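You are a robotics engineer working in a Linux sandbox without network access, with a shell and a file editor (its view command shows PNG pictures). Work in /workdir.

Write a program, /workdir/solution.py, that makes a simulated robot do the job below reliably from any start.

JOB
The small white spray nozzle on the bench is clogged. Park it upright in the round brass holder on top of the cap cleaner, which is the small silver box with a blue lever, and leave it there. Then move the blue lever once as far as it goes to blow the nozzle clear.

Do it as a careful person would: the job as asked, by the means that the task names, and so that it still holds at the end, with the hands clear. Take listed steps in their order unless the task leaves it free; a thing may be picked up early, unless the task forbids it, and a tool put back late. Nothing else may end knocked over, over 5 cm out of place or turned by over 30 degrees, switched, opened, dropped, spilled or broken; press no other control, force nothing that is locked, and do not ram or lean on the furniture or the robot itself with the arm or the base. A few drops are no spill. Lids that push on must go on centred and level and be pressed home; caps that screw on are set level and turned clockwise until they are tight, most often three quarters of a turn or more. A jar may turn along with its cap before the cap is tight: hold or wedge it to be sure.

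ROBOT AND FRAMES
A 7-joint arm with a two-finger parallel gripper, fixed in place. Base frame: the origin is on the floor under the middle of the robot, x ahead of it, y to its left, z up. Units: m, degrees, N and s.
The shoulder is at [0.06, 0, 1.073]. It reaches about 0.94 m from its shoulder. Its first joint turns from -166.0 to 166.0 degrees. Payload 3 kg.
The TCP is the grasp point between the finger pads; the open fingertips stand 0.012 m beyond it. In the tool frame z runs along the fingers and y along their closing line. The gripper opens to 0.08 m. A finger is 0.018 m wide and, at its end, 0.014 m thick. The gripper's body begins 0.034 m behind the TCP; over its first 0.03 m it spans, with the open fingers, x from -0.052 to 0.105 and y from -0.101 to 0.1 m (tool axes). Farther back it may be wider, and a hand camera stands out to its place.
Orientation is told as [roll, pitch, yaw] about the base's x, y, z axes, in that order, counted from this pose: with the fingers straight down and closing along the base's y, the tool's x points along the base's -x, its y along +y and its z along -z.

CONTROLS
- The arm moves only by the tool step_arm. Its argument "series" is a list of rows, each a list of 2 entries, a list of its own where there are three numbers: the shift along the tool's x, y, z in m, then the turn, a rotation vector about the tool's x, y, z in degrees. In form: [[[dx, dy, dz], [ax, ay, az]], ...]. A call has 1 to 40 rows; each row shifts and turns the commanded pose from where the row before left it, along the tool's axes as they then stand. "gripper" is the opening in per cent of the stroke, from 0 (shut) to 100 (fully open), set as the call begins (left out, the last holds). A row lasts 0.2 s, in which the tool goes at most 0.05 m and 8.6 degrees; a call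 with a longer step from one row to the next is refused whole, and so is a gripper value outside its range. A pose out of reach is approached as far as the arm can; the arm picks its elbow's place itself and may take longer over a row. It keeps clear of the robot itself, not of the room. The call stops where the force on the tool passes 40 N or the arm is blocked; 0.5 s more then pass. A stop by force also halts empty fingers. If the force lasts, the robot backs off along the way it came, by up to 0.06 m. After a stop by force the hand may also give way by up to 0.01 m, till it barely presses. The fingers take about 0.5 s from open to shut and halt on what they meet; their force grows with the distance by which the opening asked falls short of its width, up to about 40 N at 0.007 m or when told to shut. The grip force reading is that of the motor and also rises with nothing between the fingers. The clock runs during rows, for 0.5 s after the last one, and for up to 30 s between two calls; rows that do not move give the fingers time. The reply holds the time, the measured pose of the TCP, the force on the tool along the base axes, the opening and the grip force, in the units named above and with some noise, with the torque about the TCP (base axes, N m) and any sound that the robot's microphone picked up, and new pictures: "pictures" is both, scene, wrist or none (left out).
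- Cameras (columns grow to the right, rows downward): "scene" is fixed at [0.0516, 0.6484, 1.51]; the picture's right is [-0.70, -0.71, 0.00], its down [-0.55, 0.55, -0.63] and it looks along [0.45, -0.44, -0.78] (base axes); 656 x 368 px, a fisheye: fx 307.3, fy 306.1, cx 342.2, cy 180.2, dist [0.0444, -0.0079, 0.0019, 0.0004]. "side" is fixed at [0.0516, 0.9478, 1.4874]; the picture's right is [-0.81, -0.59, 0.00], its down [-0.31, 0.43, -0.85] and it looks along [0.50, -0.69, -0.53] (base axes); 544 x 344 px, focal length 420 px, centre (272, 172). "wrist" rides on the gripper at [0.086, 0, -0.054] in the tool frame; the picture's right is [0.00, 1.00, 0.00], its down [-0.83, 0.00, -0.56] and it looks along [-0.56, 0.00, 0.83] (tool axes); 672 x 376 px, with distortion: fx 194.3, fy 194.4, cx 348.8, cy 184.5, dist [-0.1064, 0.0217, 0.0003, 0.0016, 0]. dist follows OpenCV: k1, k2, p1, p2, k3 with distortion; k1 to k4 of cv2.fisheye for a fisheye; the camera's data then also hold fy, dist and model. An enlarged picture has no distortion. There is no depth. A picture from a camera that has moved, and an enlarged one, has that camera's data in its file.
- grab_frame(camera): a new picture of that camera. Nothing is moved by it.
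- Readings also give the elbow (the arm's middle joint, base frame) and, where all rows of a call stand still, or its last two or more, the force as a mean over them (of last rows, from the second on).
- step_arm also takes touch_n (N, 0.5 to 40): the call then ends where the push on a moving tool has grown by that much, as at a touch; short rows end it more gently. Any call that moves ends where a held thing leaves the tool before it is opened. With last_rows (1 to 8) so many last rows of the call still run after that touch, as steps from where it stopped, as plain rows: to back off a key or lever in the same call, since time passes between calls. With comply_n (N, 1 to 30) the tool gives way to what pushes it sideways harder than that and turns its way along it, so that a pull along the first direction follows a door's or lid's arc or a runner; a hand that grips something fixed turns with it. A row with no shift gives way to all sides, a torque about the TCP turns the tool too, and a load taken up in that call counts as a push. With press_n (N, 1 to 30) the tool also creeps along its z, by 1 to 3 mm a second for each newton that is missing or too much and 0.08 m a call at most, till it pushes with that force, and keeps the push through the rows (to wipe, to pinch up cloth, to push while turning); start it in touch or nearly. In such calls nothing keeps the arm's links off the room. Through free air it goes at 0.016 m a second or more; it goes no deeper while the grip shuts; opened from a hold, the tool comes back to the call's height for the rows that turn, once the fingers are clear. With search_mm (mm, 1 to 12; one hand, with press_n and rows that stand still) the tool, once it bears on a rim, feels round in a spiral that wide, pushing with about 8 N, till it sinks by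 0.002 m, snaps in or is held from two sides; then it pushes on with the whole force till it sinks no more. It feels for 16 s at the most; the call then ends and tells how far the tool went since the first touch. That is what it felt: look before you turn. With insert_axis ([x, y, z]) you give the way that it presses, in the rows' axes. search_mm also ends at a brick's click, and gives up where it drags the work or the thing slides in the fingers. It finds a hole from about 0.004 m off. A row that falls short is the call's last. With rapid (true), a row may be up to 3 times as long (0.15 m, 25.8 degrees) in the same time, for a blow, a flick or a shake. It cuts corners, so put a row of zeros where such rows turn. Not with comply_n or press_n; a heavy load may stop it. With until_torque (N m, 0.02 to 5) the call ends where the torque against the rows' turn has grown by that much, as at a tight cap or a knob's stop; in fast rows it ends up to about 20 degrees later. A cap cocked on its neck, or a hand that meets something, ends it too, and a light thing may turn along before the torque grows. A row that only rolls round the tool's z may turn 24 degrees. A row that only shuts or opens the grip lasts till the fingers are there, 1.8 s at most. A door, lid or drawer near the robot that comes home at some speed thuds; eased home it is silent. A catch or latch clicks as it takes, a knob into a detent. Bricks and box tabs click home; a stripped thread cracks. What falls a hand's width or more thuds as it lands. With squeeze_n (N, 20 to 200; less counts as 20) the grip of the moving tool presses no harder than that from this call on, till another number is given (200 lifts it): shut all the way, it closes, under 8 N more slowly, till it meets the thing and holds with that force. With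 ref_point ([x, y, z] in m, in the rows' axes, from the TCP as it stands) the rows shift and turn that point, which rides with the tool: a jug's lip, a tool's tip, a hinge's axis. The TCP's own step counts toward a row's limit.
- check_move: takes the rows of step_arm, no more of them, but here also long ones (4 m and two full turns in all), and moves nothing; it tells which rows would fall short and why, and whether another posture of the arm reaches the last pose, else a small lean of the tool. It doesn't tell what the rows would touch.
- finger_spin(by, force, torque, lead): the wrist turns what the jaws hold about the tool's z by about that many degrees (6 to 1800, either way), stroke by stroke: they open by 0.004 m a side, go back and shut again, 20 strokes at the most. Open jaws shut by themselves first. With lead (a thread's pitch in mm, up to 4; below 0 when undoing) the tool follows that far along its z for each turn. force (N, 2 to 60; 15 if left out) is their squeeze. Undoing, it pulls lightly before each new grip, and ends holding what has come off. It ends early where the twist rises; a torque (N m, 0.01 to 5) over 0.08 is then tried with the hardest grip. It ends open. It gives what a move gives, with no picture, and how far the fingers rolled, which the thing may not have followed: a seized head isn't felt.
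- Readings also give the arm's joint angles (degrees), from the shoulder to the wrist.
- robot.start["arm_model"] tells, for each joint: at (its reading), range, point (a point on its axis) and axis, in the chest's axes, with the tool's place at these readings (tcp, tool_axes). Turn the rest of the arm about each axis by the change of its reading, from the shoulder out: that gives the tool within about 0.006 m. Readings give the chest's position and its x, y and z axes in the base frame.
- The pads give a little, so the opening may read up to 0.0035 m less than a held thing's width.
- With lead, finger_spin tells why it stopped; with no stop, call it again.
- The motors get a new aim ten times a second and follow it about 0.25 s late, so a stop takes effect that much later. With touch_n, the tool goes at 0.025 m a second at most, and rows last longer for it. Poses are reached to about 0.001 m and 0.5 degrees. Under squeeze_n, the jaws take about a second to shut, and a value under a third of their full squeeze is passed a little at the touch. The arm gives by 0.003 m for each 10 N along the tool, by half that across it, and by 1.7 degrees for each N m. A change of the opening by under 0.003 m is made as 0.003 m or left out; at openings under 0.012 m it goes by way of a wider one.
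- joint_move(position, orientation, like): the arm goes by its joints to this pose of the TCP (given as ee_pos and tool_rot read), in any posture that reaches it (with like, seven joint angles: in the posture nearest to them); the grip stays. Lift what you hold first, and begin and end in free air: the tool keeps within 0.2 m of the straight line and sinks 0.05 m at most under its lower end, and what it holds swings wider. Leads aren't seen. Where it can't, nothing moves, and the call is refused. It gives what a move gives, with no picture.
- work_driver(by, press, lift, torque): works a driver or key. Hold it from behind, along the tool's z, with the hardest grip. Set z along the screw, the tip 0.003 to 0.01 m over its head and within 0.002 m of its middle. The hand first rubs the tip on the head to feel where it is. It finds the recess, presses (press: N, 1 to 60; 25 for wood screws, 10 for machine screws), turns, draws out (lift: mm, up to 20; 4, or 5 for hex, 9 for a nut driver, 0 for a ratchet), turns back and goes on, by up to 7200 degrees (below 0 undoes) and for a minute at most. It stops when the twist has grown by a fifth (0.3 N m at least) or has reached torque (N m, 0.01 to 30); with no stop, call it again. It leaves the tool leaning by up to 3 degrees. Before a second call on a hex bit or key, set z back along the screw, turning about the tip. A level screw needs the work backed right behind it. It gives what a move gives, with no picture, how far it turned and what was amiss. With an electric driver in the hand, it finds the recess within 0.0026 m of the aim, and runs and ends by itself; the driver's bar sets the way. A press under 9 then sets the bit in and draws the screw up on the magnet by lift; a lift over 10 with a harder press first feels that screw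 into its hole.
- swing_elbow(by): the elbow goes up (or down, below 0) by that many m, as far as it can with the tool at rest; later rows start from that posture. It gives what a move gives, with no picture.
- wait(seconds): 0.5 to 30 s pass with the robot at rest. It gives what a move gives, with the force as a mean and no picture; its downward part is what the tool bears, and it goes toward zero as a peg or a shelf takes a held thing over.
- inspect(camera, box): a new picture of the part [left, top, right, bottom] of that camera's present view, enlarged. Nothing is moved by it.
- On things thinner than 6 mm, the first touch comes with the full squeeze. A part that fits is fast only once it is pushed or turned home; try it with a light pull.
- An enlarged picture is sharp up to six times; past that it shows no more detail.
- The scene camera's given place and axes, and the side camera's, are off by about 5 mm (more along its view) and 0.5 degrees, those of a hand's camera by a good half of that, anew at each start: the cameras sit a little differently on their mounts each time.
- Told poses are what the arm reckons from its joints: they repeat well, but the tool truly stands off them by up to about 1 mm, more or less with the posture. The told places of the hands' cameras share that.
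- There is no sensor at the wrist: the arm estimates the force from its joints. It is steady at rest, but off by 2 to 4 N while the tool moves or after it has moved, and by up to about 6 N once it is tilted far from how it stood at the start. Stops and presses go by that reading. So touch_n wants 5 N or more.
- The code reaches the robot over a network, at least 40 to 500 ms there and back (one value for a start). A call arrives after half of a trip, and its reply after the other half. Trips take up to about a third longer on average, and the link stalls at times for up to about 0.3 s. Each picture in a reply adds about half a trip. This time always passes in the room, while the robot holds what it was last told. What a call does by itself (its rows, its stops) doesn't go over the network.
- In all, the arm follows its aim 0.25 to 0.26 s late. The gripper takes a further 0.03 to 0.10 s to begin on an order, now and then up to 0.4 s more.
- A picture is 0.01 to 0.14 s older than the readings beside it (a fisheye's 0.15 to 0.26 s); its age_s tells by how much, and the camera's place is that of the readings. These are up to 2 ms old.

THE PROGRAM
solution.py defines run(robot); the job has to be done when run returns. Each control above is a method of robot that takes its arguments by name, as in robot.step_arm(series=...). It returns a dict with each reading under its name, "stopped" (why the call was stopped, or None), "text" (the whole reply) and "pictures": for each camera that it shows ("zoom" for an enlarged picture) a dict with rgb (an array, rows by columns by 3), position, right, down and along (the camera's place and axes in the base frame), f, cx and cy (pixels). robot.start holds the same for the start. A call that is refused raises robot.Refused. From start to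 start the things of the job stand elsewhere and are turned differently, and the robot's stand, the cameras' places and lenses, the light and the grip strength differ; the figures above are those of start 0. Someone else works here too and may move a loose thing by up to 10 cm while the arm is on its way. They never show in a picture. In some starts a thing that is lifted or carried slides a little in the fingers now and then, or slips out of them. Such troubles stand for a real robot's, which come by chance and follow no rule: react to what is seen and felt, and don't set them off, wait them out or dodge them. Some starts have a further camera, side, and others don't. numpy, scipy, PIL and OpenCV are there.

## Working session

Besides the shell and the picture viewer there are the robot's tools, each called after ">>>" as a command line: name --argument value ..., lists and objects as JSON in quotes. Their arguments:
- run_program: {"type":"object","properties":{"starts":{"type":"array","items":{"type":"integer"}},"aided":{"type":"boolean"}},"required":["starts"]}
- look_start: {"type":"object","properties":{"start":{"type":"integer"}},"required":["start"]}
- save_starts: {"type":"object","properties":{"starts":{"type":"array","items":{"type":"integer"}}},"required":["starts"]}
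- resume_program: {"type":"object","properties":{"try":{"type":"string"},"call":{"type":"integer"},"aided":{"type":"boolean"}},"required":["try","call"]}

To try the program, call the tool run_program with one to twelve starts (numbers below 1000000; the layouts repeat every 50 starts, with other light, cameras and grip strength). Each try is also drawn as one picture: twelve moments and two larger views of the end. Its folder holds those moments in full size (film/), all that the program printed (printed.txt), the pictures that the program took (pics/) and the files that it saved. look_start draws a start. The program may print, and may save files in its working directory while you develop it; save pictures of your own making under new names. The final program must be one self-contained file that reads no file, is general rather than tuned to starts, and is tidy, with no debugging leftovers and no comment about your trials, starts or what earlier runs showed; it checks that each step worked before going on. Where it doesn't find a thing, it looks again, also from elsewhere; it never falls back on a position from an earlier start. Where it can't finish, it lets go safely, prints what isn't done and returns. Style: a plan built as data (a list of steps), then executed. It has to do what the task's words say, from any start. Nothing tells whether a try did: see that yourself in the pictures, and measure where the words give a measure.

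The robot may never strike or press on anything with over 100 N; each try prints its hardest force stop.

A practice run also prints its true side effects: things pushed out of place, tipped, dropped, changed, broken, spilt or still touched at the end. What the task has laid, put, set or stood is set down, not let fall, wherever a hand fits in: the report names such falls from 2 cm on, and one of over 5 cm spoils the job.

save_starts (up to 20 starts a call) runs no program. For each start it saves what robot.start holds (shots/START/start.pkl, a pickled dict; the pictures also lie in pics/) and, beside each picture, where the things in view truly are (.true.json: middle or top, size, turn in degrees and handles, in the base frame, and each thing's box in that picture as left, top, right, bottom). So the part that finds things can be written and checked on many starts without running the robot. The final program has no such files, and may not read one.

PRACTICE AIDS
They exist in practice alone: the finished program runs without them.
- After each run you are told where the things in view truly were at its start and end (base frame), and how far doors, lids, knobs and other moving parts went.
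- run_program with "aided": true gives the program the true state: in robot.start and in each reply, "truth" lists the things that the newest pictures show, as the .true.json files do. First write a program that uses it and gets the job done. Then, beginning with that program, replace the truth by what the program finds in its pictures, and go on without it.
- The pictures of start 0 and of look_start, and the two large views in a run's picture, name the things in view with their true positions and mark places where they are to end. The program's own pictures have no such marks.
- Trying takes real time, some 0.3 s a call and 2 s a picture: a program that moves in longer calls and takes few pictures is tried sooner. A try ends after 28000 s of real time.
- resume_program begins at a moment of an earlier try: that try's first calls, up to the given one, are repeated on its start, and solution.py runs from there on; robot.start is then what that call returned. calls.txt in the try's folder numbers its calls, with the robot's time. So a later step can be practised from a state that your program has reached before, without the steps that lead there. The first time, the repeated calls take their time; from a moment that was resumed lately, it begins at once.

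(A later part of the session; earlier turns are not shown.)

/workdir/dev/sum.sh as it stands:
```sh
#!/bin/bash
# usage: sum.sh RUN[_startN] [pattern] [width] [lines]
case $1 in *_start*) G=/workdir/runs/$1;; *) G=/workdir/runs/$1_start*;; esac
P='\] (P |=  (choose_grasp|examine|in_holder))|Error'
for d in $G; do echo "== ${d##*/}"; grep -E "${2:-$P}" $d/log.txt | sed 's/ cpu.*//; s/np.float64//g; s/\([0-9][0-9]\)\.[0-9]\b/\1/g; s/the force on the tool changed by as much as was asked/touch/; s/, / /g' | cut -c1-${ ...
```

```bash
cd /workdir; cat dev/parts/70_job.py
```

```text
# ---------------------------------------------------------------- the job

SQUEEZE, HOVER, DRAG = 30, 0.012, 0.028
HAND_TILTS = np.array([-28, -20, -10, 0, 10, 18, 25, 30, 35, 40, 47])
SIDESTEPS = (0, 0.014, -0.014, 0.027, -0.027)
DOCK_AZIMUTH, DOCK_TILTS = 46, (33, 41)
SEAT = 0.0651

Nozzle = namedtuple("Nozzle", "centre top")
Grasp = namedtuple("Grasp", "cost room pose gap moves")


def moves_left(rise):
    """The moves that a nozzle still needs once it is let go with its top rising by this much (the sine), and
    by how many degrees it falls over first."""
    slope = np.degrees(np.arcsin(np.clip(rise, -1, 1)))
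    return 2 - np.round(slope / 90), np.abs(slope - 90 * np.round(slope / 90))


def best_release(tops, most_fall=27):
    """For nozzles held with their tops along these tool directions: the tilt at which to set each down, and the
    moves it then needs, with a fraction added for the fall."""
    tilts = np.radians(HAND_TILTS)
    moves, fall = moves_left(tops[:, :1] * np.sin(tilts) - tops[:, 2:] * np.cos(tilts))
    moves = moves + fall / 60 + 9 * (fall > most_fall) + np.abs(HAND_TILTS - 15) / 1000
    return HAND_TILTS[np.argmin(moves, 1)], moves.min(1)


class Job:
    """What is known about the bench so far, and the steps of the job."""

    def __init__(self, robot):
        self.arm = Arm(robot)
        self.cleaner = self.bench = self.rim = None
        self.nozzle = self.last_seen = self.missed_at = self.grasp = self.load = None
        self.views, self.spots, self.clutter, self.corners = [], [], [], []
        self.handled = self.parked = self.lever_moved = self.stop_felt = False

    def planner(self):
        return Planner(self.arm, self.bench, self.arm.gap, None if self.load is None else self.load.centre)

    def over_cleaner(self, along, back, height, azimuth, tilt, reach):
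        """A pose in the cleaner's frame, drawn in to this reach."""
        offset = placed(np.array([[along, back, 0.0]]), self.cleaner)[0] - self.arm.shoulder
        offset[:2] *= min(1, reach / np.linalg.norm(offset[:2]))
        place = self.arm.shoulder + offset + height * UP
        radial = bearing(offset)
        return np.r_[place, min(radial + wrap(self.cleaner[3] + 90 - radial) + azimuth - 90, radial + 355), tilt]

    def swing_to(self, pose):
        """Go to a pose high over the bench, round the robot rather than across it."""
        if self.bench is not None and self.arm.pose[2] < self.bench.origin[2] + 0.3:
            self.clear_hand()
        radial = bearing(self.arm.pose[:3] - self.arm.shoulder)
        share = np.linspace(0, 1, 6)[1:]
        way = self.arm.pose + share[:, None] * (pose - self.arm.pose)
        radii = np.linalg.norm((np.array([self.arm.pose[:3], pose[:3]]) - self.arm.shoulder)[:, :2], axis=1)
        arc = heading(radial + share * (bearing(pose[:3] - self.arm.shoulder) - radial))
        way[:, :2] = (self.arm.shoulder + np.interp(share, (0, 1), radii)[:, None] * arc)[:, :2]
        self.arm.go(way)
        self.arm.untwist()

    # ------------------------------------------------------------ getting to know the bench

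    def find_cleaner(self):
        """Look round from high up, swinging farther each time, till the cleaner is in sight."""
        arm = self.arm
        offset = arm.home[:3] - arm.shoulder
        for swing in (0, 40, 80, -40, -80):
            place = arm.shoulder + Rotation.from_rotvec(swing * UP, degrees=True).apply(offset)
            views = []
            for spin in (120, 180, 240):
                self.swing_to(np.r_[place, bearing(place - arm.shoulder) + spin, 0])
                arm.open(STROKE)
                views.append(arm.wide().picture)
            arm.mount = np.r_[camera_shift(views, arm.gap)[0], 0, 0, 0]
            self.cleaner, match = spot_cleaner([View(picture, arm.mount) for picture in views])
            if match > 0.3:
                self.swing_to(self.over_cleaner(0, -0.17, 0.32, 270, 0, 0.62))
                views = [arm.wide(), arm.close(self.cleaner[:3] + 0.04 * UP, 0.3)]
                fits = [fit_cleaner(views, guess + (0, 0, 0, turn), 0.01)
                        for guess in (self.cleaner, spot_cleaner(views[:1])[0]) for turn in (-6, 6)]
                self.cleaner, _, share = max(fits, key=lambda fit: fit[2])
                if share > 0.5:
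                    return
        raise Trouble("the cap cleaner is not in sight")

    def survey(self):
        """Wide views of the bench from above its front and its middle, and close views of the cleaner."""
        wide, close = [], []
        stations = [(along, -0.17, 0.32, 270, 0, 0.62) for along in (0.33, 0.11, -0.11, -0.33)]
        stations += [(along, -0.03, 0.32, 450, 20, 0.7) for along in (-0.27, -0.09, 0.09, 0.27)]
        for station in stations:
            self.swing_to(self.over_cleaner(*station))
            wide.append(self.arm.wide())
            if abs(station[0]) < 0.2:
                close.append(self.arm.close(self.cleaner[:3] + 0.04 * UP, 0.27))
        self.swing_to(self.over_cleaner(-0.03, -0.03, 0.32, 408, 30, 0.75))
        self.arm.go([self.over_cleaner(-0.03, -0.03, 0.24, 408, 30, 0.78)])
        return wide + [self.arm.wide()], close + [self.arm.close(self.cleaner[:3] + 0.04 * UP, 0.27)]

    def map_bench(self):
        """Measure the cleaner's pose, map the room over the bench and note where the nozzle may be."""
        wide, close = self.survey()
        self.cleaner, turn, share = fit_cleaner(close + wide, self.cleaner, 0.15)
        if share < 0.5:
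            raise Trouble("the cap cleaner's outline is unclear")
        self.arm.mount[3:] += turn
        self.views = [View(view.picture, self.arm.mount) for view in wide]
        self.bench = Bench(self.cleaner)
        self.bench.measure(self.views)
        self.clutter = list(self.bench.world(PLATE_BOLTS))
        spots = self.white_things(self.views)
        self.clutter += spots
        self.last_seen, self.spots = next(iter(spots), None), spots[1:4]

    def dock_pose(self, tilt, height):
        """The hand over the holder with its fingertips this high over the rim."""
        place = self.rim + (height + fingertip_drop(tilt)) * UP
        return np.r_[place, self.arm.unwrap(self.bench.yaw + DOCK_AZIMUTH, place), tilt]

    def seat(self):
        """The middle of a nozzle that stands in the holder."""
        return self.rim + (SEAT + NOZZLE_HALF - CUP_RIM) * UP

    def measure_holder(self):
        self.rim = self.bench.world(CUP_RIM * UP)
        pose = self.dock_pose(35, 0)
        self.arm.open(PICK_GAP)
        self.planner().travel(shifted(pose, -0.06 * tool_axes(pose)[:, 2]))
        rim, share = fit_cup(self.arm.close(self.rim, 0.06), self.rim)
        if share < 0.6:
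            raise Trouble("the holder's rim is unclear")
        self.rim = rim

    # ------------------------------------------------------------ finding the nozzle

    def white_things(self, views):
        """Places where the views show something small and white on the bench or on the cleaner, the likeliest
        first; what has been there before is less likely."""
        spots = []
        for level, low, high in ((0.011, (-0.62, self.bench.front - 0.01), (0.62, 0.35)),
                                 (HOUSING[1][2] + 0.011, HOUSING[0][:2], HOUSING[1][:2])):
            for place, score in white_spots(views, self.bench.origin[2] + level):
                if between(self.bench.local(place)[:2], low, high):
                    known = sum(np.linalg.norm(place - old) < 0.012 for old in self.clutter)
                    spots.append((score * 0.4 ** known, place))
        return [place for _, place in sorted(spots, key=lambda spot: -spot[0])]

    def look_at(self, place, wish, distances=(0.16, 0.21, 0.27, 0.33)):
        """Go where the camera has a clear view of the place; wish(rays) is what each line of sight costs."""
        arm = self.arm
        options = lattice(np.arange(0, 360, 15), (-15, 0, 18, 35), distances)
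        poses = np.c_[np.zeros((len(options), 3)), arm.unwrap(options[:, 0], place), options[:, 1]]
        rays = tool_axes(poses) @ CAMERA_AXES[2]
        eyes = place - rays * options[:, 2:]
        poses[:, :3] = eyes - tool_axes(poses) @ CAMERA_EYE
        costs = (3 * options[:, 2] + 0.7 * effort(poses - arm.pose) + 2 * ~self.bench.in_sight(eyes, place)
                 + 0.1 * strain(Planner(arm, self.bench, STROKE).room(poses) - 0.01) + wish(rays))
        for i in np.argsort(costs)[:300]:
            if arm.reaches(poses[i]):
                self.planner().travel(poses[i])
                return arm.raise_elbow()
        raise OutOfReach("the place cannot be seen from within reach")

    def in_holder(self):
        """The nozzle, if a close view from above shows it standing in the holder."""
        self.look_at(self.seat(), lambda rays: 8 + 8 * rays[:, 2])
        self.arm.open(PICK_GAP)
        centre = standing_in_cup(self.arm.close(self.seat(), 0.06), self.seat())
        return None if centre is None else Nozzle(centre, UP)

    def view_pair(self, place):
        """Close views of the place, one from above and one from a side."""
        views = []

        def new_side(rays):
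            slant = np.degrees(np.arccos(np.clip(rays @ unit(place - views[0].eye), -1, 1)))
            return 0.05 * np.maximum(42 - slant, 0) - 60 * np.minimum(self.bench.distance(place - 0.015 * rays), 0.012)

        for wish in (lambda rays: 1 + rays[:, 2], new_side):
            self.look_at(place, wish)
            self.arm.open(PICK_GAP)
            views.append(self.arm.close(place, 0.06))
        return views

    def examine(self, place, again=True):
        """The nozzle, if close views show it at this place. Where only its red outlet shows, look once more."""
        views = self.view_pair(place)
        centre, axis, match = max(find_pose(views, place), key=lambda fit: fit[2])
        outlets = find_outlet(views, centre, axis)
        red, out = max(outlets.values(), key=lambda outlet: outlet[0])
        if match + min(red / 2, 0.15) < 0.7 or abs(centre[2] - place[2]) > 0.014:
            return self.examine(np.r_[centre[:2], place[2]], False) if again and red > 0.06 else None
        standing = abs(axis[2]) > 0.7
        if self.handled and abs(outlets[1][0] - outlets[-1][0]) < 0.2 and out is not None:
            self.look_at(centre, lambda rays: 2 + 2 * rays @ out)
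            outlets = find_outlet([self.arm.close(centre, 0.04)], centre, axis)
        sign = 1 if outlets[1][0] + 0.12 * standing >= outlets[-1][0] else -1
        return Nozzle(centre, sign * axis)

    def suspects(self):
        """Places where the nozzle may be: where it was, near there, at other white spots, then all over the bench."""
        if self.last_seen is not None:
            yield self.last_seen
            yield from self.white_things(self.look_round(self.last_seen, 3))[:3]
        while self.spots:
            yield self.spots.pop(0)
        self.clear_hand()
        self.arm.open(STROKE)
        self.spots = self.white_things(self.survey()[0])[:8]
        while self.spots:
            yield self.spots.pop(0)

    def look_round(self, place, count):
        """Wide views of this place and what is around it, from so many sides."""
        views = []

        def new_side(rays):
            return 1 + rays[:, 2] + sum(6 * np.maximum(rays @ view.axes[2] - 0.8, 0) for view in views)

        for _ in range(count):
            with suppress(OutOfReach):
                self.look_at(place, new_side, (0.33, 0.38))
                self.arm.open(STROKE)
                views.append(self.arm.wide())
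        return views or [self.arm.wide()]

    def find_nozzle(self):
        """Look closely at one suspect place after another; the nozzle may also be in the holder already."""
        self.nozzle, self.parked = None, False
        if self.arm.is_twisted():
            self.clear_hand()
        for place in self.suspects():
            if np.linalg.norm((place - self.rim)[:2]) < 0.04:
                self.nozzle = self.in_holder()
                self.parked = self.nozzle is not None
            with suppress(OutOfReach):
                self.nozzle = self.nozzle or self.examine(place)
            if self.nozzle:
                self.spots, self.last_seen = [], self.nozzle.centre
                self.clutter = [old for old in self.clutter if np.linalg.norm(old - self.nozzle.centre) > 0.015]
                return self.bench.vacate(self.nozzle.centre)
            if place is not self.last_seen:
                self.clutter.append(place)
        raise Trouble("the nozzle is not in sight")

    # ------------------------------------------------------------ handling the nozzle

    def grasp_options(self, sidestep):
        """Poses at which the fingers stand on both sides of the nozzle, what each costs, and the moves it leaves."""
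        centre, top = self.nozzle
        standing = abs(top[2]) > 0.7
        azimuths = np.arange(0, 360, 5) if standing else bearing(top) + lattice(range(0, 360, 90), (-8, 0, 8)).sum(1)
        azimuths, tilts, shifts = lattice(azimuths, HAND_TILTS, (-0.003, 0, 0.003)).T
        ahead = heading(azimuths)
        tips = CUP_RIM - SEAT - NOZZLE_HALF if standing else 0.002 - NOZZLE_RADIUS
        places = (centre + (tips + fingertip_drop(tilts))[:, None] * UP + sidestep * heading(azimuths + 90)
                  + (shifts + 0.003 * ahead @ top)[:, None] * ahead)
        poses = np.c_[places, self.arm.unwrap(azimuths, centre), tilts]
        lean = np.abs(tilts - np.clip(tilts, *DOCK_TILTS))
        ready = top[2] > 0.7 and np.linalg.norm((centre - self.rim)[:2]) > CUP_RADIUS
        moves = np.where(ready & (lean < 9), lean / 20, best_release(top @ tool_axes(poses))[1])
        askew = 0 if standing else np.abs(np.sin(2 * np.radians(azimuths - bearing(top))))
        costs = (0.35 * moves + 40 * np.abs(shifts) + 0.1 * effort(poses - self.dock_pose(35, 0))
                 + 2 * abs(sidestep) ** 0.5 + 0.3 * askew)
        return poses, costs, moves.astype(int)

    def choose_grasp(self):
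        """The grasp that leaves the fewest moves and has the most room. Where room is short the hand stands to one
        side, opened wider, and one finger slides the nozzle to the middle."""
        best = Grasp(np.inf, -np.inf, None, None, None)
        for sidestep in SIDESTEPS:
            planner = Planner(self.arm, self.bench, PICK_GAP + 2 * abs(sidestep))
            poses, costs, moves = self.grasp_options(sidestep)
            if costs.min() > best.cost:
                break
            rooms = np.minimum(planner.room(poses), planner.room(shifted(poses, HOVER * UP)))
            for i in np.argsort(costs + 0.06 * strain(rooms))[:400]:
                if costs[i] + 0.06 * strain(rooms[i]) > best.cost or rooms[i] < -0.012:
                    break
                ways, least = planner.exits(shifted(poses[i], HOVER * UP))
                cost = costs[i] + 0.06 * strain(min(rooms[i], least[0]))
                if cost < best.cost and self.arm.reaches(ways[0], poses[i]):
                    best = Grasp(cost, rooms[i], poses[i], planner.gap, moves[i])
        return best

    def plan_grasp(self):
        """Choose the grasp; where it is tight, map that corner from more sides first."""
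        grasp, centre = self.choose_grasp(), self.nozzle.centre
        if grasp.room < 0.015 and all(np.linalg.norm(centre - corner) > 0.04 for corner in self.corners):
            self.corners.append(centre)
            self.views += self.look_round(centre, 6)
            self.bench.measure(self.views)
            self.bench.vacate(centre)
            grasp = self.choose_grasp()
        return grasp

    def plan_drag(self):
        """The poses between which the shut fingertips can drag the nozzle to where there is more room, or None."""
        arm, bench, centre = self.arm, self.bench, self.nozzle.centre
        azimuths, directions = lattice(range(0, 360, 30), range(0, 360, 15)).T
        places = np.tile(centre + (NOZZLE_HALF + fingertip_drop(0)) * UP, (len(azimuths), 1))
        shifts = DRAG * heading(directions)
        drags = np.stack([np.c_[at, arm.unwrap(azimuths, centre), 0 * azimuths] for at in (places, places + shifts)], 1)
        rooms = Planner(arm, bench, 0).rate(shifted(drags, 0.004 * UP))[1]
        passes = bench.distance(centre + shifts[:, None] * np.array([[0.3], [0.6], [1]])).min(1)
        gains = np.minimum(bench.distance(centre + shifts), 0.05) - bench.distance(centre)
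        fair = (rooms > 0) & (passes > 0.005) & (gains > 0.008) & (bench.local(centre + shifts)[:, 1] > bench.front + 0.03)
        costs = 0.01 * effort(drags[:, 0] - arm.pose) + 0.001 * strain(rooms) - gains
        return next((drag for drag in drags[fair][np.argsort(costs[fair])] if arm.reaches(*drag)), None)

    def drag(self, first, last):
        """Bear lightly on top of the nozzle at the first pose and take it along toward the last."""
        arm, self.handled = self.arm, True
        arm.grip(0)
        self.planner().travel(shifted(first, HOVER * UP))
        arm.settle(shifted(first, HOVER * UP))
        arm.follow([shifted(first, -0.003 * UP)], 0.0012, touch_n=6)
        pressed = shifted(arm.pose, -0.001 * UP)
        arm.follow([pressed, pressed + last - first], 0.003)
        arm.go([shifted(arm.pose, 2 * HOVER * UP)], 0.004)
        self.last_seen = self.nozzle.centre + 0.7 * (last - first)[:3]

    def sighting(self, centre, top, span):
        """Where a close view shows the nozzle, within span of this place and on its level, or None."""
        view = self.arm.close(centre, 0.04)
        match, pixel = match_nozzle(view, centre, [top], span)[0]
        seen, _, share = fit_nozzle([view], view.on_level(pixel, centre[2])[0], top, (0.002, 0.002, 0.0002, 3, 2))
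        return seen if (match + share) / 2 > 0.56 else None

    def check_place(self):
        """Where the nozzle is, as seen from right beside it. If it is hidden from here, the last measure stands."""
        centre, top = self.nozzle
        if not self.bench.in_sight(self.arm.pose[:3] + self.arm.axes @ CAMERA_EYE, centre):
            return centre
        seen = self.sighting(centre, top, 0.004)
        if seen is None and (self.missed_at is None or np.linalg.norm(self.missed_at - centre) > 0.003):
            self.missed_at = centre
            raise Trouble("the nozzle is no longer where it was")
        return centre if seen is None else seen

    def take(self, grasp):
        """Close the fingers on the nozzle and lift it a little."""
        arm = self.arm
        arm.open(grasp.gap)
        self.planner().travel(shifted(grasp.pose, HOVER * UP))
        centre = self.check_place()
        pose, self.handled = shifted(grasp.pose, (centre - self.nozzle.centre) * (1, 1, 0)), True
        arm.settle(shifted(pose, HOVER * UP))
        if arm.follow([pose], 0.002, touch_n=7) and arm.pose[2] > pose[2] + 0.004:
            self.bench.snags.append(arm.pose)
            arm.back_off(HOVER)
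            raise Trouble("the hand met something on its way down")
        arm.grip(0, squeeze_n=SQUEEZE)
        if not self.holds():
            arm.grip(grasp.gap)
            arm.back_off(HOVER)
            raise Trouble("the fingers missed the nozzle")
        self.load = Nozzle((centre - arm.pose[:3]) @ arm.axes * (1, 0, 1), self.nozzle.top @ arm.axes)
        arm.go([shifted(arm.pose, HOVER * UP)], 0.004)
        self.check_load()

    def holds(self):
        return 0.011 < self.arm.gap < 0.016

    def check_load(self):
        """Look at how the nozzle sits in the fingers."""
        arm = self.arm
        if not self.holds():
            raise Trouble("the nozzle slipped out of the fingers")
        seen = self.sighting(arm.pose[:3] + arm.axes @ self.load.centre, arm.axes @ self.load.top, 0.003)
        if seen is not None:
            self.load = Nozzle((seen - arm.pose[:3]) @ arm.axes, self.load.top)

    def lower_and_release(self, pose, slack):
        """Lower the nozzle from above this pose till it touches, within slack of it, then let go and rise."""
        arm = self.arm
        arm.follow([shifted(pose, -0.004 * UP)], 0.0012, touch_n=6)
        if not self.holds():
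            raise Trouble("the nozzle slipped out of the fingers")
        if arm.pose[2] > pose[2] + slack:
            arm.go([shifted(arm.pose, 0.006 * UP)], 0.003)
            return False
        arm.grip(PICK_GAP)
        self.last_seen, self.load, self.nozzle = arm.pose[:3] + arm.axes @ self.load.centre, None, None
        arm.go([shifted(arm.pose, 0.016 * UP)], 0.004)
        return True

    def set_down(self):
        """Set the nozzle down on an open part of the bench, turned as far toward upright as the hand can."""
        arm, bench, planner = self.arm, self.bench, self.planner()
        tilt = best_release(self.load.top[None], 34)[0][0]
        axes = tool_axes(np.array([0, 0, 0, 0, tilt], float))
        rise = abs(axes[2] @ self.load.top)
        depth = NOZZLE_HALF * rise + 0.0065 * np.sqrt(max(1 - rise ** 2, 0)) - axes[2] @ self.load.centre
        cells = bench.cells[::4, ::4][ndimage.binary_erosion(bench.bare, iterations=3)[::4, ::4]]
        places = bench.world(cells + max(depth, fingertip_drop(tilt)) * UP)
        ready = self.dock_pose(35, 0) + np.pad(bench.world(cells + 0.006 * UP) - self.rim, ((0, 0), (0, 2)))
        costs = (np.linalg.norm(places - arm.pose[:3], axis=1) + np.linalg.norm(places - self.rim, axis=1)
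                 + 12 * np.maximum(bench.front + 0.085 - cells[:, 1], 0) + 3 * np.maximum(cells[:, 1], 0)
                 + 12 * np.maximum(0.08 - bench.distance(places), 0) + 0.1 * strain(bench.room(ready, PICK_GAP)))
        index = lattice(np.argsort(costs)[:30], range(0, 360, 20))
        spots = index[:, 0].astype(int)
        poses = np.c_[places[spots], arm.unwrap(index[:, 1], arm.pose), np.full(len(spots), tilt)]
        low_ways = np.stack(np.broadcast_arrays(arm.pose, shifted(poses, HOVER * UP)), 1)
        costs = (costs[spots] + 0.5 * effort(poses - arm.pose) + 0.05 * strain(planner.room(poses))
                 + 0.5 * np.minimum(planner.rate(low_ways)[0], 1.5))
        for i in np.argsort(costs)[:150]:
            if arm.reaches(poses[i]):
                planner.travel(shifted(poses[i], HOVER * UP))
                self.lower_and_release(poses[i], 2 * HOVER)
                return
        raise Trouble("there is no open place for the nozzle")

    def present_nozzle(self):
        """Move and turn the nozzle till it stands where the hand can take it straight to the holder."""
        for _ in range(7):
            self.grasp = self.plan_grasp()
            drag = self.plan_drag() if self.grasp.room < 0 else None
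            if drag is not None:
                self.drag(*drag)
            elif self.grasp.pose is None:
                raise Trouble("the hand has no room at the nozzle")
            elif self.grasp.moves > 0:
                self.take(self.grasp)
                self.set_down()
            else:
                return
            self.find_nozzle()
        raise Trouble("the nozzle does not stand free")

    def pick_up(self):
        self.take(self.grasp)

    def park(self):
        """Carry the nozzle to the holder and lower it in; where it meets the rim, try a little to each side."""
        tilt = np.clip(self.arm.pose[4], *DOCK_TILTS)

        def seated():
            pose = self.dock_pose(tilt, 0)
            shift = self.seat() - pose[:3] - tool_axes(pose) @ self.load.centre
            return shifted(pose, np.maximum(shift, (-1, -1, 0)))

        self.planner().travel(shifted(seated(), HOVER * UP))
        for nudge in (np.zeros(3), *ring(np.zeros(3), UP, 0.0025, 4)):
            self.check_load()
            self.arm.settle(shifted(seated(), nudge + 0.009 * UP))
            if self.lower_and_release(shifted(seated(), nudge), 0.0035):
                return
        raise Trouble("the nozzle does not go into the holder")

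    def check_parked(self):
        self.parked = self.in_holder() is not None
        if not self.parked:
            raise Trouble("the nozzle does not stand in the holder")

    # ------------------------------------------------------------ the lever

    def at_lever(self, angle):
        """The pose at which the shut fingertips bear on the back of the lever's grip at this angle."""
        local = PIVOT + 0.115 * lever_line(angle) + 0.013 * lever_line(angle - 90) + (0, 0.008, 0.011)
        place = self.bench.world(local)
        return np.r_[place, self.arm.unwrap(self.bench.yaw + 270, place), 0]

    def work_lever(self):
        """Push the lever along its arc with the shut fingers till its stop is felt, then ease it back."""
        arm, end = self.arm, LEVER_REST + LEVER_TRAVEL
        arm.grip(0)
        self.planner().travel(shifted(self.at_lever(LEVER_REST - 10), 0.03 * UP))
        arm.settle(self.at_lever(LEVER_REST - 10))
        self.lever_moved = True
        arm.follow([self.at_lever(angle) for angle in np.arange(LEVER_REST - 8, end - 7, 2)], 0.005, touch_n=25)
        arm.follow([self.at_lever(angle) for angle in np.arange(end - 7, end + 9, 0.8)], 0.005, touch_n=12)
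        angles = np.arange(LEVER_REST - 10, end + 10, 0.25)
        angle = angles[np.argmin([effort(self.at_lever(angle) - arm.pose) for angle in angles])]
        for _ in range(6):
            arm.follow([arm.pose + self.at_lever(angle + 1.1) - self.at_lever(angle)], 0.0005)
            if np.dot(arm.robot.wait(seconds=1)["wrist_force"], lever_line(angle - 90) @ self.bench.axes) > 11:
                self.stop_felt = abs(angle - end) < 6
                break
        arm.follow([self.at_lever(angle) for angle in np.arange(angle, LEVER_REST - 14, -2)], 0.005)
        arm.go([shifted(arm.pose, 0.04 * UP)], 0.02)

    def clear_hand(self):
        self.planner().travel(self.over_cleaner(0, -0.17, 0.32, 270, 0, 0.6))
        self.arm.untwist()

    # ------------------------------------------------------------ when a step has failed

    def let_go(self):
        """Leave the hand empty and open: set a held nozzle down, and note where one that fell may be."""
        arm = self.arm
        if self.load is not None:
            arm.grip(0, squeeze_n=SQUEEZE)
            if self.holds():
                return self.set_down()
            over_housing = between(self.bench.local(arm.pose[:3])[:2], HOUSING[0][:2], HOUSING[1][:2])
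            self.last_seen = np.r_[arm.pose[:2], self.bench.origin[2] + NOZZLE_HALF + over_housing * HOUSING[1][2]]
            self.load = self.nozzle = None
            arm.grip(PICK_GAP)
```

```bash
cd /workdir; cat dev/parts/80_plan.py; cat dev/parts/90_dev.py; cat dev/dish_test.py
```

```text
# ---------------------------------------------------------------- the plan

Step = namedtuple("Step", "aim action tries after_failure needless", defaults=[None])

PLAN = [
    Step("find the cap cleaner", Job.find_cleaner, 3, Job.find_cleaner),
    Step("map the bench", Job.map_bench, 3, Job.find_cleaner),
    Step("measure the holder", Job.measure_holder, 4, Job.map_bench),
    Step("find the nozzle", Job.find_nozzle, 5, Job.find_nozzle),
    Step("stand the nozzle where it can be taken", Job.present_nozzle, 12, Job.find_nozzle, lambda job: job.parked),
    Step("pick up the nozzle", Job.pick_up, 12, Job.find_nozzle, lambda job: job.parked),
    Step("park the nozzle in the holder", Job.park, 12, Job.find_nozzle, lambda job: job.parked),
    Step("see that the nozzle stands in the holder", Job.check_parked, 5, Job.find_nozzle),
    Step("move the lever once to its stop", Job.work_lever, 4, Job.work_lever, lambda job: job.lever_moved),
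    Step("see that the nozzle has stayed in the holder", Job.check_parked, 3, Job.find_nozzle),
    Step("take the hand clear", Job.clear_hand, 3, Job.clear_hand),
]


def attempt(robot, job, aim, action):
    try:
        action(job)
    except (Trouble, robot.Refused, ValueError, cv2.error) as trouble:
        print(f"Could not {aim}: {trouble}.")
        return False
    return True


def run(robot):
    job, index, tries_left = Job(robot), 0, [step.tries for step in PLAN]
    while index < len(PLAN) and min(tries_left) > 0:
        step = PLAN[index]
        if (step.needless and step.needless(job)) or attempt(robot, job, step.aim, step.action):
            index += 1
            continue
        tries_left[index] -= 1
        index = [other.action for other in PLAN].index(step.after_failure)
        any(attempt(robot, job, "let go safely", Job.let_go) for _ in range(3))
    if index < len(PLAN):
        if job.bench is not None:
            attempt(robot, job, "take the hand clear", Job.clear_hand)
        print("Not done: " + "; ".join(step.aim for step in PLAN[index:]) + ".")
    elif job.stop_felt:
        print("The nozzle stands in the holder and the lever has been moved once to its stop.")
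    else:
        print("The nozzle stands in the holder. Not done: the lever was moved once, but its stop was not felt.")


# ================= development tail
import pickle, time, traceback
_L = open("log.txt", "w")
_T = {}
_REC = []
_S = {"t": 0}
np.set_printoptions(precision=4, suppress=True, linewidth=200)
def LOG(*a):
    print(f"[{_S['t']:6.1f}]", *a, file=_L, flush=True)
def _mm(v): return (np.asarray(v) * 1e3).round(1).tolist()
class _Robot:
    def __init__(s, r):
        s.r = r; s.start = r.start; s.Refused = r.Refused; s.n = 0; s.truth(r.start)
    def truth(s, rep):
        t = rep.get("truth")
        if t:
            _T.update({x["name"]: x for x in (t if isinstance(t, list) else t["things"])})
    def __getattr__(s, name):
        def call(**kw):
            rep = getattr(s.r, name)(**kw); s.n += 1; s.truth(rep); _S["t"] = rep.get("time_s", _S["t"])
            if name == "check_move":
                if "fall short" in rep["text"]: LOG("   chk", rep["text"][:160])
            elif name in ("swing_elbow", "joint_move"):
                LOG("   swing", name, kw.get("by"), rep["ee_pos"], rep["tool_rot"], rep["joint angles"], rep["stopped"] or "")
            elif name == "step_arm":
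                o = {k: v for k, v in kw.items() if k not in ("series", "pictures")}
                LOG("   call", s.n, len(kw["series"]), o, rep["ee_pos"], rep["tool_rot"], "F", rep["wrist_force"], "gap", rep["finger_gap"], rep["joint angles"], rep["stopped"] or "",
                    *[l for l in rep["text"].split("\n") if "heard" in l or "short" in l])
            elif name == "wait":
                LOG("   wait F", rep["wrist_force"], {k: v for k, v in _T.get("cap cleaner air lever", {}).items() if "turn" in k or "angle" in k or "at" == k})
            elif rep.get("pictures"):
                p = dict(list(rep["pictures"].values())[0]); p["rgb"] = cv2.imencode(".png", np.asarray(p["rgb"], np.uint8))[1]
                _REC.append(dict(n=s.n, tag=_S.get("tag"), pic=p, mount=_S["job"].arm.mount.copy(), truth=_T.get("clogged nozzle")))
                LOG("   pic", len(_REC) - 1, name)
            return rep
        return call
def _wrap(owner, name, show=None):
    f = owner[name] if isinstance(owner, dict) else getattr(owner, name)
    def g(*a, **k):
        old = _S.get("tag"); t = time.process_time()
        if owner is Job: _S["tag"] = name; _S["job"] = a[0]; LOG(">", name)
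        try:
            r = f(*a, **k)
        except Trouble as e:
            LOG("! ", name, e); raise
        finally:
            _S["tag"] = old
        if show:
            try: LOG("= ", name, show(r, *a), f"cpu {time.process_time() - t:.1f}")
            except Exception as e: LOG("= ", name, "??", e)
        return r
    if isinstance(owner, dict): owner[name] = g
    else: setattr(owner, name, g)
    return f, g
def _tn(c):
    t = _T.get("clogged nozzle")
    return f"err{_mm(c - t['centre'])}t{t.get('tilt')}" if t else ""
def _loc(p): return _mm(_S["job"].bench.local(p[:3]))
def _pose(p): j = _S["job"]; return _loc(p), round(p[3] - j.bench.yaw) % 360, round(p[4])
G = globals()
_wrap(G, "spot_cleaner", lambda r, *a: r)
_wrap(G, "fit_cleaner", lambda r, *a: r)
_wrap(G, "camera_shift", lambda r, *a: r)
_wrap(G, "fit_cup", lambda r, v, rim: (_mm(r[0] - rim), r[1], _mm(r[0] - _T["cap cleaner spigot"]["top"]) if "cap cleaner spigot" in _T else ""))
_wrap(G, "find_pose", lambda r, *a: [(_loc(c), ax.round(2).tolist(), round(float(m), 2), _tn(c)) for c, ax, m in r])
_wrap(G, "find_outlet", lambda r, *a: {k: (round(float(v[0]), 2), None if v[1] is None else v[1].round(1).tolist()) for k, v in r.items()})
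_wrap(Planner, "way", lambda r, s, g: (_pose(r[-1]), "room", _mm(s.room(r[[0, -1]])), _mm(s.rate(r[None])[1]), "z", [int(_loc(p)[2]) for p in r]))
_wrap(Bench, "find_dish", lambda r, s, *a: (_mm(s.local(r[:3])), r[3], _T.get("clogged caps dish", {}).get("centre"), r))
_map = {}
for _n, _sh in dict(find_cleaner=None, map_bench=lambda r, j: (j.bench.front, j.cleaner), measure_holder=None, find_nozzle=None, present_nozzle=None, pick_up=None, park=None,
                    check_parked=None, work_lever=None, clear_hand=None, let_go=None, take=None, drag=None, set_down=None, look_round=None, survey=None,
                    in_holder=lambda r, j: r and (_loc(r.centre), _tn(r.centre)), examine=lambda r, j, p, *a: (_loc(p), r and (_loc(r.centre), r.top.round(2).tolist())),
                    white_things=lambda r, *a: [np.round(_loc(p)).astype(int).tolist() for p in r[:6]],
                    choose_grasp=lambda r, j: (_pose(r.pose), int(r.moves), 'gap', _mm(r.gap), 'room', _mm(j.bench.room(r.pose, r.gap)), round(float(r.cost), 2)),
                    check_place=lambda r, j: (_mm(r - j.nozzle.centre), _tn(r)),
                    check_load=lambda r, j: (_mm(j.load.centre), _tn(j.arm.pose[:3] + j.arm.axes @ j.load.centre)),
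                    lower_and_release=lambda r, *a: r).items():
    _f, _g = _wrap(Job, _n, _sh); _map[_f] = _g
PLAN = [s._replace(action=_map[s.action], after_failure=_map[s.after_failure]) for s in PLAN]
_fit = fit_nozzle
def fit_nozzle(views, *a):
    r = _fit(views, *a)
    if len(views) == 1: LOG("   fit1", r[1].round(2), round(r[2], 2))
    return r
_match = match_nozzle
def match_nozzle(view, c, axes, span):
    r = _match(view, c, axes, span)
    if len(axes) == 1: LOG("   match1", round(r[0][0], 2))
    return r
_run = run
_print = print
_P = []
def print(*a, **k):
    if k: return _print(*a, **k)
    _P.append(a[0]); LOG("P ", *a)
def run(robot):
    try:
        _run(_Robot(robot))
    except Exception:
        traceback.print_exc(); traceback.print_exc(file=_L); _L.flush()
    j = _S["job"]
    _print(_S["t"], len(_P) - 1, _P[-1][-30:] if _P else "")
    pickle.dump(dict(rec=_REC, cleaner=j.cleaner, rim=j.rim, truth=_T, filled=None if j.bench is None else np.packbits(j.bench.filled)), open("data.pkl", "wb"))

_park0 = PLAN[6].action
def _park(job):
    if _S.get("dropped"): return _park0(job)
    _S["dropped"] = True
    d = np.array(_T["clogged caps dish"]["centre"]); LOG("P dish", _T["clogged caps dish"])
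    rnd = np.random.default_rng(int(abs(job.arm.home[0]) * 1e5))
    p = d + (rnd.uniform(-1, 1, 3) * (0.05, 0.032, 0)) @ job.bench.axes + 0.055 * UP
    job.planner().travel(np.r_[p, job.arm.pose[3], 30])
    job.arm.grip(PICK_GAP)
    raise Trouble("the nozzle slipped out of the fingers")
PLAN[6] = PLAN[6]._replace(action=_park)
```

```bash
cd /workdir; dev/sum.sh 026_start171 '\] (P |! |> drag|=  (choose_grasp|examine|in_holder|check_place|find_dish))|Error' 200 50; dev/sum.sh 026_start188 '\] (P |> drag|=  (choose_grasp|examine|in_holder|check_place|find_dish))|Error' 170 70
```

```text
== 026_start171
[  52] =  find_dish ([257 -138 1.3] (270.1287094991391) [0.45 -0.188 0.888] array([  0.4484  -0.1868   0.8816 270.1287]))
[  78] =  examine ([-14 -80 11] ([-12 -81 7.7] [0.0 -0.0 1.0]))
[  78] =  choose_grasp (([-12 -81 20] 70 35) 0 'gap' 26 'room' 29 0.01)
[  89] =  check_place ([1.2 -0.3 -0.0] 'err[0.3 0.0 1.1]t0')
[  99] P dish {'name': 'clogged caps dish' 'centre': [0.45 -0.188 0.888] 'size': [0.13 0.09 0.016] 'yaw': -90 'tilt': 0 'foot_top_z': [0.88 0.896]}
[ 108] P  Could not park the nozzle in the holder: the nozzle slipped out of the fingers.
[ 118] !  way there is no free way
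[ 118] !  examine there is no free way
[ 118] !  way there is no free way
[ 118] !  way there is no free way
[ 118] !  way there is no free way
[ 132] !  way there is no free way
[ 132] !  examine there is no free way
[ 132] !  way there is no free way
[ 132] !  examine there is no free way
[ 132] !  way there is no free way
[ 132] !  examine there is no free way
[ 132] !  way there is no free way
[ 132] !  clear_hand there is no free way
[ 132] !  find_nozzle there is no free way
[ 132] P  Could not find the nozzle: there is no free way.
[ 132] !  way there is no free way
[ 132] !  clear_hand there is no free way
[ 132] !  find_nozzle there is no free way
[ 132] P  Could not find the nozzle: there is no free way.
[ 132] !  way there is no free way
[ 132] !  clear_hand there is no free way
[ 132] !  find_nozzle there is no free way
[ 132] P  Could not find the nozzle: there is no free way.
[ 132] !  way there is no free way
[ 132] !  clear_hand there is no free way
[ 132] !  find_nozzle there is no free way
[ 132] P  Could not find the nozzle: there is no free way.
[ 132] !  way there is no free way
[ 132] !  clear_hand there is no free way
[ 132] !  find_nozzle there is no free way
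[ 132] P  Could not find the nozzle: there is no free way.
[ 132] !  way there is no free way
[ 132] !  clear_hand there is no free way
[ 132] P  Could not take the hand clear: there is no free way.
[ 132] P  Not done: find the nozzle; stand the nozzle where it can be taken; pick up the nozzle; park the nozzle in the holder; see that the nozzle stands in the holder; move the lever once to its sto
== 026_start188
[  63] =  find_dish ([248 -138 -0.0] (314.85879967931083) [0.444 0.263 0.888] array([  0.4434   0.2635   0.8806 314.8588]))
[  87] =  examine ([164 -52 11] ([164 -52 7.4] [0.0 0.0 1.0]))
[  87] =  choose_grasp (([164 -52 20] 60 40) 0 'gap' 26 'room' 18 0.09)
[  95] =  check_place ([0.1 -0.0 -0.0] 'err[0.3 0.6 1.1]t0')
[ 102] P dish {'name': 'clogged caps dish' 'centre': [0.444 0.263 0.888] 'size': [0.13 0.09 0.016] 'yaw': -45 'tilt': 0 'foot_top_z': [0.88 0.896]}
[ 109] P  Could not park the nozzle in the holder: the nozzle slipped out of the fingers.
[ 120] =  examine ([284 -160 7.5] ([288 -150 10] [1.0 -0.0 0.01]))
[ 120] =  choose_grasp (([286 -149 19] 143 40) 2 'gap' 26 'room' 2.9 1.84)
[ 151] =  find_dish ([249 -138 -0.2] (315.0624979573317) [0.444 0.263 0.888] array([  0.4437   0.2633   0.8804 315.0625]))
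[ 151] =  choose_grasp (([286 -149 19] 143 35) 2 'gap' 26 'room' 3.9 1.76)
[ 174] =  check_place ([0.1 0.4 0.1] 'err[-0.4 0.5 0.5]t90')
[ 208] =  examine ([73 -152 5.7] ([72 -151 6.6] [0.84 0.54 0.01]))
[ 208] =  choose_grasp (([73 -148 14] 78 10) 2 'gap' 26 'room' 36 0.73)
[ 213] =  check_place ([-0.2 -0.2 -0.1] 'err[-0.9 -0.1 0.2]t90')
[ 244] =  examine ([69 -153 5.9] ([69 -152 7.0] [0.76 0.64 0.01]))
[ 244] =  choose_grasp (([69 -149 15] 85 10) 2 'gap' 26 'room' 34 0.72)
[ 254] =  check_place ([0.5 0.4 -0.4] 'err[-0.7 0.6 0.3]t90')
[ 291] =  examine ([69 -153 6.2] ([69 -153 6.9] [0.76 0.65 -0.0]))
[ 291] =  choose_grasp (([69 -150 14] 86 10) 2 'gap' 26 'room' 35 0.72)
[ 300] =  check_place ([0.4 0.0 -0.1] 'err[-0.4 0.7 0.4]t90')
[ 336] =  examine ([68 -153 6.4] ([68 -153 7.0] [0.77 0.64 -0.01]))
[ 336] =  choose_grasp (([69 -150 15] 85 10) 2 'gap' 26 'room' 35 0.72)
[ 346] =  check_place ([0.5 0.0 -0.3] 'err[-0.4 0.6 0.3]t90')
[ 379] =  examine ([68 -152 6.5] ([68 -153 7.1] [0.76 0.65 -0.01]))
[ 379] =  choose_grasp (([68 -150 15] 86 10) 2 'gap' 26 'room' 34 0.73)
[ 388] =  check_place ([0.4 0.1 -0.3] 'err[-0.3 0.5 0.4]t90')
[ 425] =  examine ([68 -153 6.1] ([68 -153 7.0] [0.77 0.64 0.01]))
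[ 425] =  choose_grasp (([68 -150 15] 85 10) 2 'gap' 26 'room' 35 0.72)
[ 434] =  check_place ([0.5 -0.2 -0.4] 'err[0.1 -0.2 0.3]t90')
[ 471] =  examine ([69 -152 6.4] ([69 -152 7.3] [0.76 0.64 -0.01]))
[ 471] P  Could not stand the nozzle where it can be taken: the nozzle does not stand free.
[ 486] =  examine ([69 -152 7.3] ([69 -152 7.0] [0.77 0.64 0.02]))
[ 486] =  choose_grasp (([69 -149 15] 85 10) 2 'gap' 26 'room' 34 0.73)
[ 492] =  check_place ([0.0 -0.0 -0.3] 'err[-0.8 0.2 0.3]t90')
[ 528] =  examine ([69 -152 6.3] ([70 -152 7.2] [0.77 0.64 0.01]))
[ 528] =  choose_grasp (([70 -149 15] 85 10) 2 'gap' 26 'room' 35 0.73)
[ 537] =  check_place ([0.7 0.2 -0.4] 'err[0.3 0.4 0.5]t90')
[ 572] =  examine ([69 -153 6.4] ([68 -153 7.3] [0.76 0.64 0.03]))
[ 572] =  choose_grasp (([69 -150 15] 85 10) 2 'gap' 26 'room' 35 0.73)
[ 581] =  check_place ([0.4 0.1 -0.6] 'err[-0.4 0.8 0.4]t90')
[ 617] =  examine ([69 -152 6.3] ([68 -152 7.0] [0.76 0.65 -0.0]))
[ 617] =  choose_grasp (([68 -149 15] 86 10) 2 'gap' 26 'room' 34 0.72)
[ 626] =  check_place ([0.6 -0.1 -0.4] 'err[0.3 0.7 0.3]t90')
[ 657] =  examine ([69 -153 6.0] ([69 -153 7.1] [0.76 0.65 -0.01]))
[ 657] =  choose_grasp (([69 -150 15] 86 10) 2 'gap' 26 'room' 35 0.72)
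[ 666] =  check_place ([0.4 0.2 -0.3] 'err[-0.8 0.6 0.5]t90')
[ 703] =  examine ([69 -154 6.3] ([68 -154 7.1] [0.77 0.64 0.02]))
[ 703] =  choose_grasp (([69 -151 15] 85 10) 2 'gap' 26 'room' 36 0.73)
[ 713] =  check_place ([0.7 0.3 -0.4] 'err[-0.5 0.6 0.4]t90')
[ 748] =  examine ([68 -153 6.4] ([68 -153 7.2] [0.76 0.65 0.02]))
[ 748] =  choose_grasp (([68 -150 15] 86 10) 2 'gap' 26 'room' 35 0.73)
[ 757] =  check_place ([0.2 0.0 -0.5] 'err[-0.0 -0.0 0.4]t90')
[ 795] =  examine ([69 -152 6.0] ([69 -152 7.1] [0.76 0.65 0.01]))
[ 795] P  Could not stand the nozzle where it can be taken: the nozzle does not stand free.
[ 811] =  examine ([69 -152 7.1] ([69 -151 6.3] [0.76 0.65 -0.01]))
[ 811] =  choose_grasp (([70 -148 14] 85 10) 2 'gap' 26 'room' 34 0.72)
[ 816] =  check_place ([-0.4 -0.0 0.1] 'err[-0.2 0.4 0.1]t90')
[ 853] =  examine ([69 -153 5.9] ([68 -153 7.2] [0.76 0.65 0.01]))
[ 853] =  choose_grasp (([68 -150 15] 85 10) 2 'gap' 26 'room' 35 0.72)
[ 862] =  check_place ([0.4 0.2 -0.5] 'err[-0.4 0.4 0.4]t90')
[ 899] =  examine ([69 -153 6.2] ([68 -153 6.9] [0.76 0.65 0.02]))
[ 899] =  choose_grasp (([69 -150 14] 86 10) 2 'gap' 26 'room' 35 0.73)
[ 908] =  check_place ([0.2 0.2 -0.3] 'err[-0.4 0.3 0.3]t90')
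[ 946] =  examine ([69 -153 6.2] ([68 -153 7.1] [0.77 0.64 -0.01]))
[ 946] =  choose_grasp (([68 -150 15] 85 10) 2 'gap' 26 'room' 35 0.72)
[ 955] =  check_place ([0.5 -0.0 -0.2] 'err[-0.2 0.2 0.6]t90')
[ 991] =  examine ([69 -153 6.5] ([68 -153 7.3] [0.76 0.65 -0.02]))
[ 991] =  choose_grasp (([68 -150 15] 86 10) 2 'gap' 26 'room' 35 0.73)
[1000] =  check_place ([0.6 0.4 -0.4] 'err[-0.6 0.3 0.7]t90')
[1036] =  examine ([69 -152 6.4] ([69 -153 7.0] [0.77 0.64 -0.01]))
```

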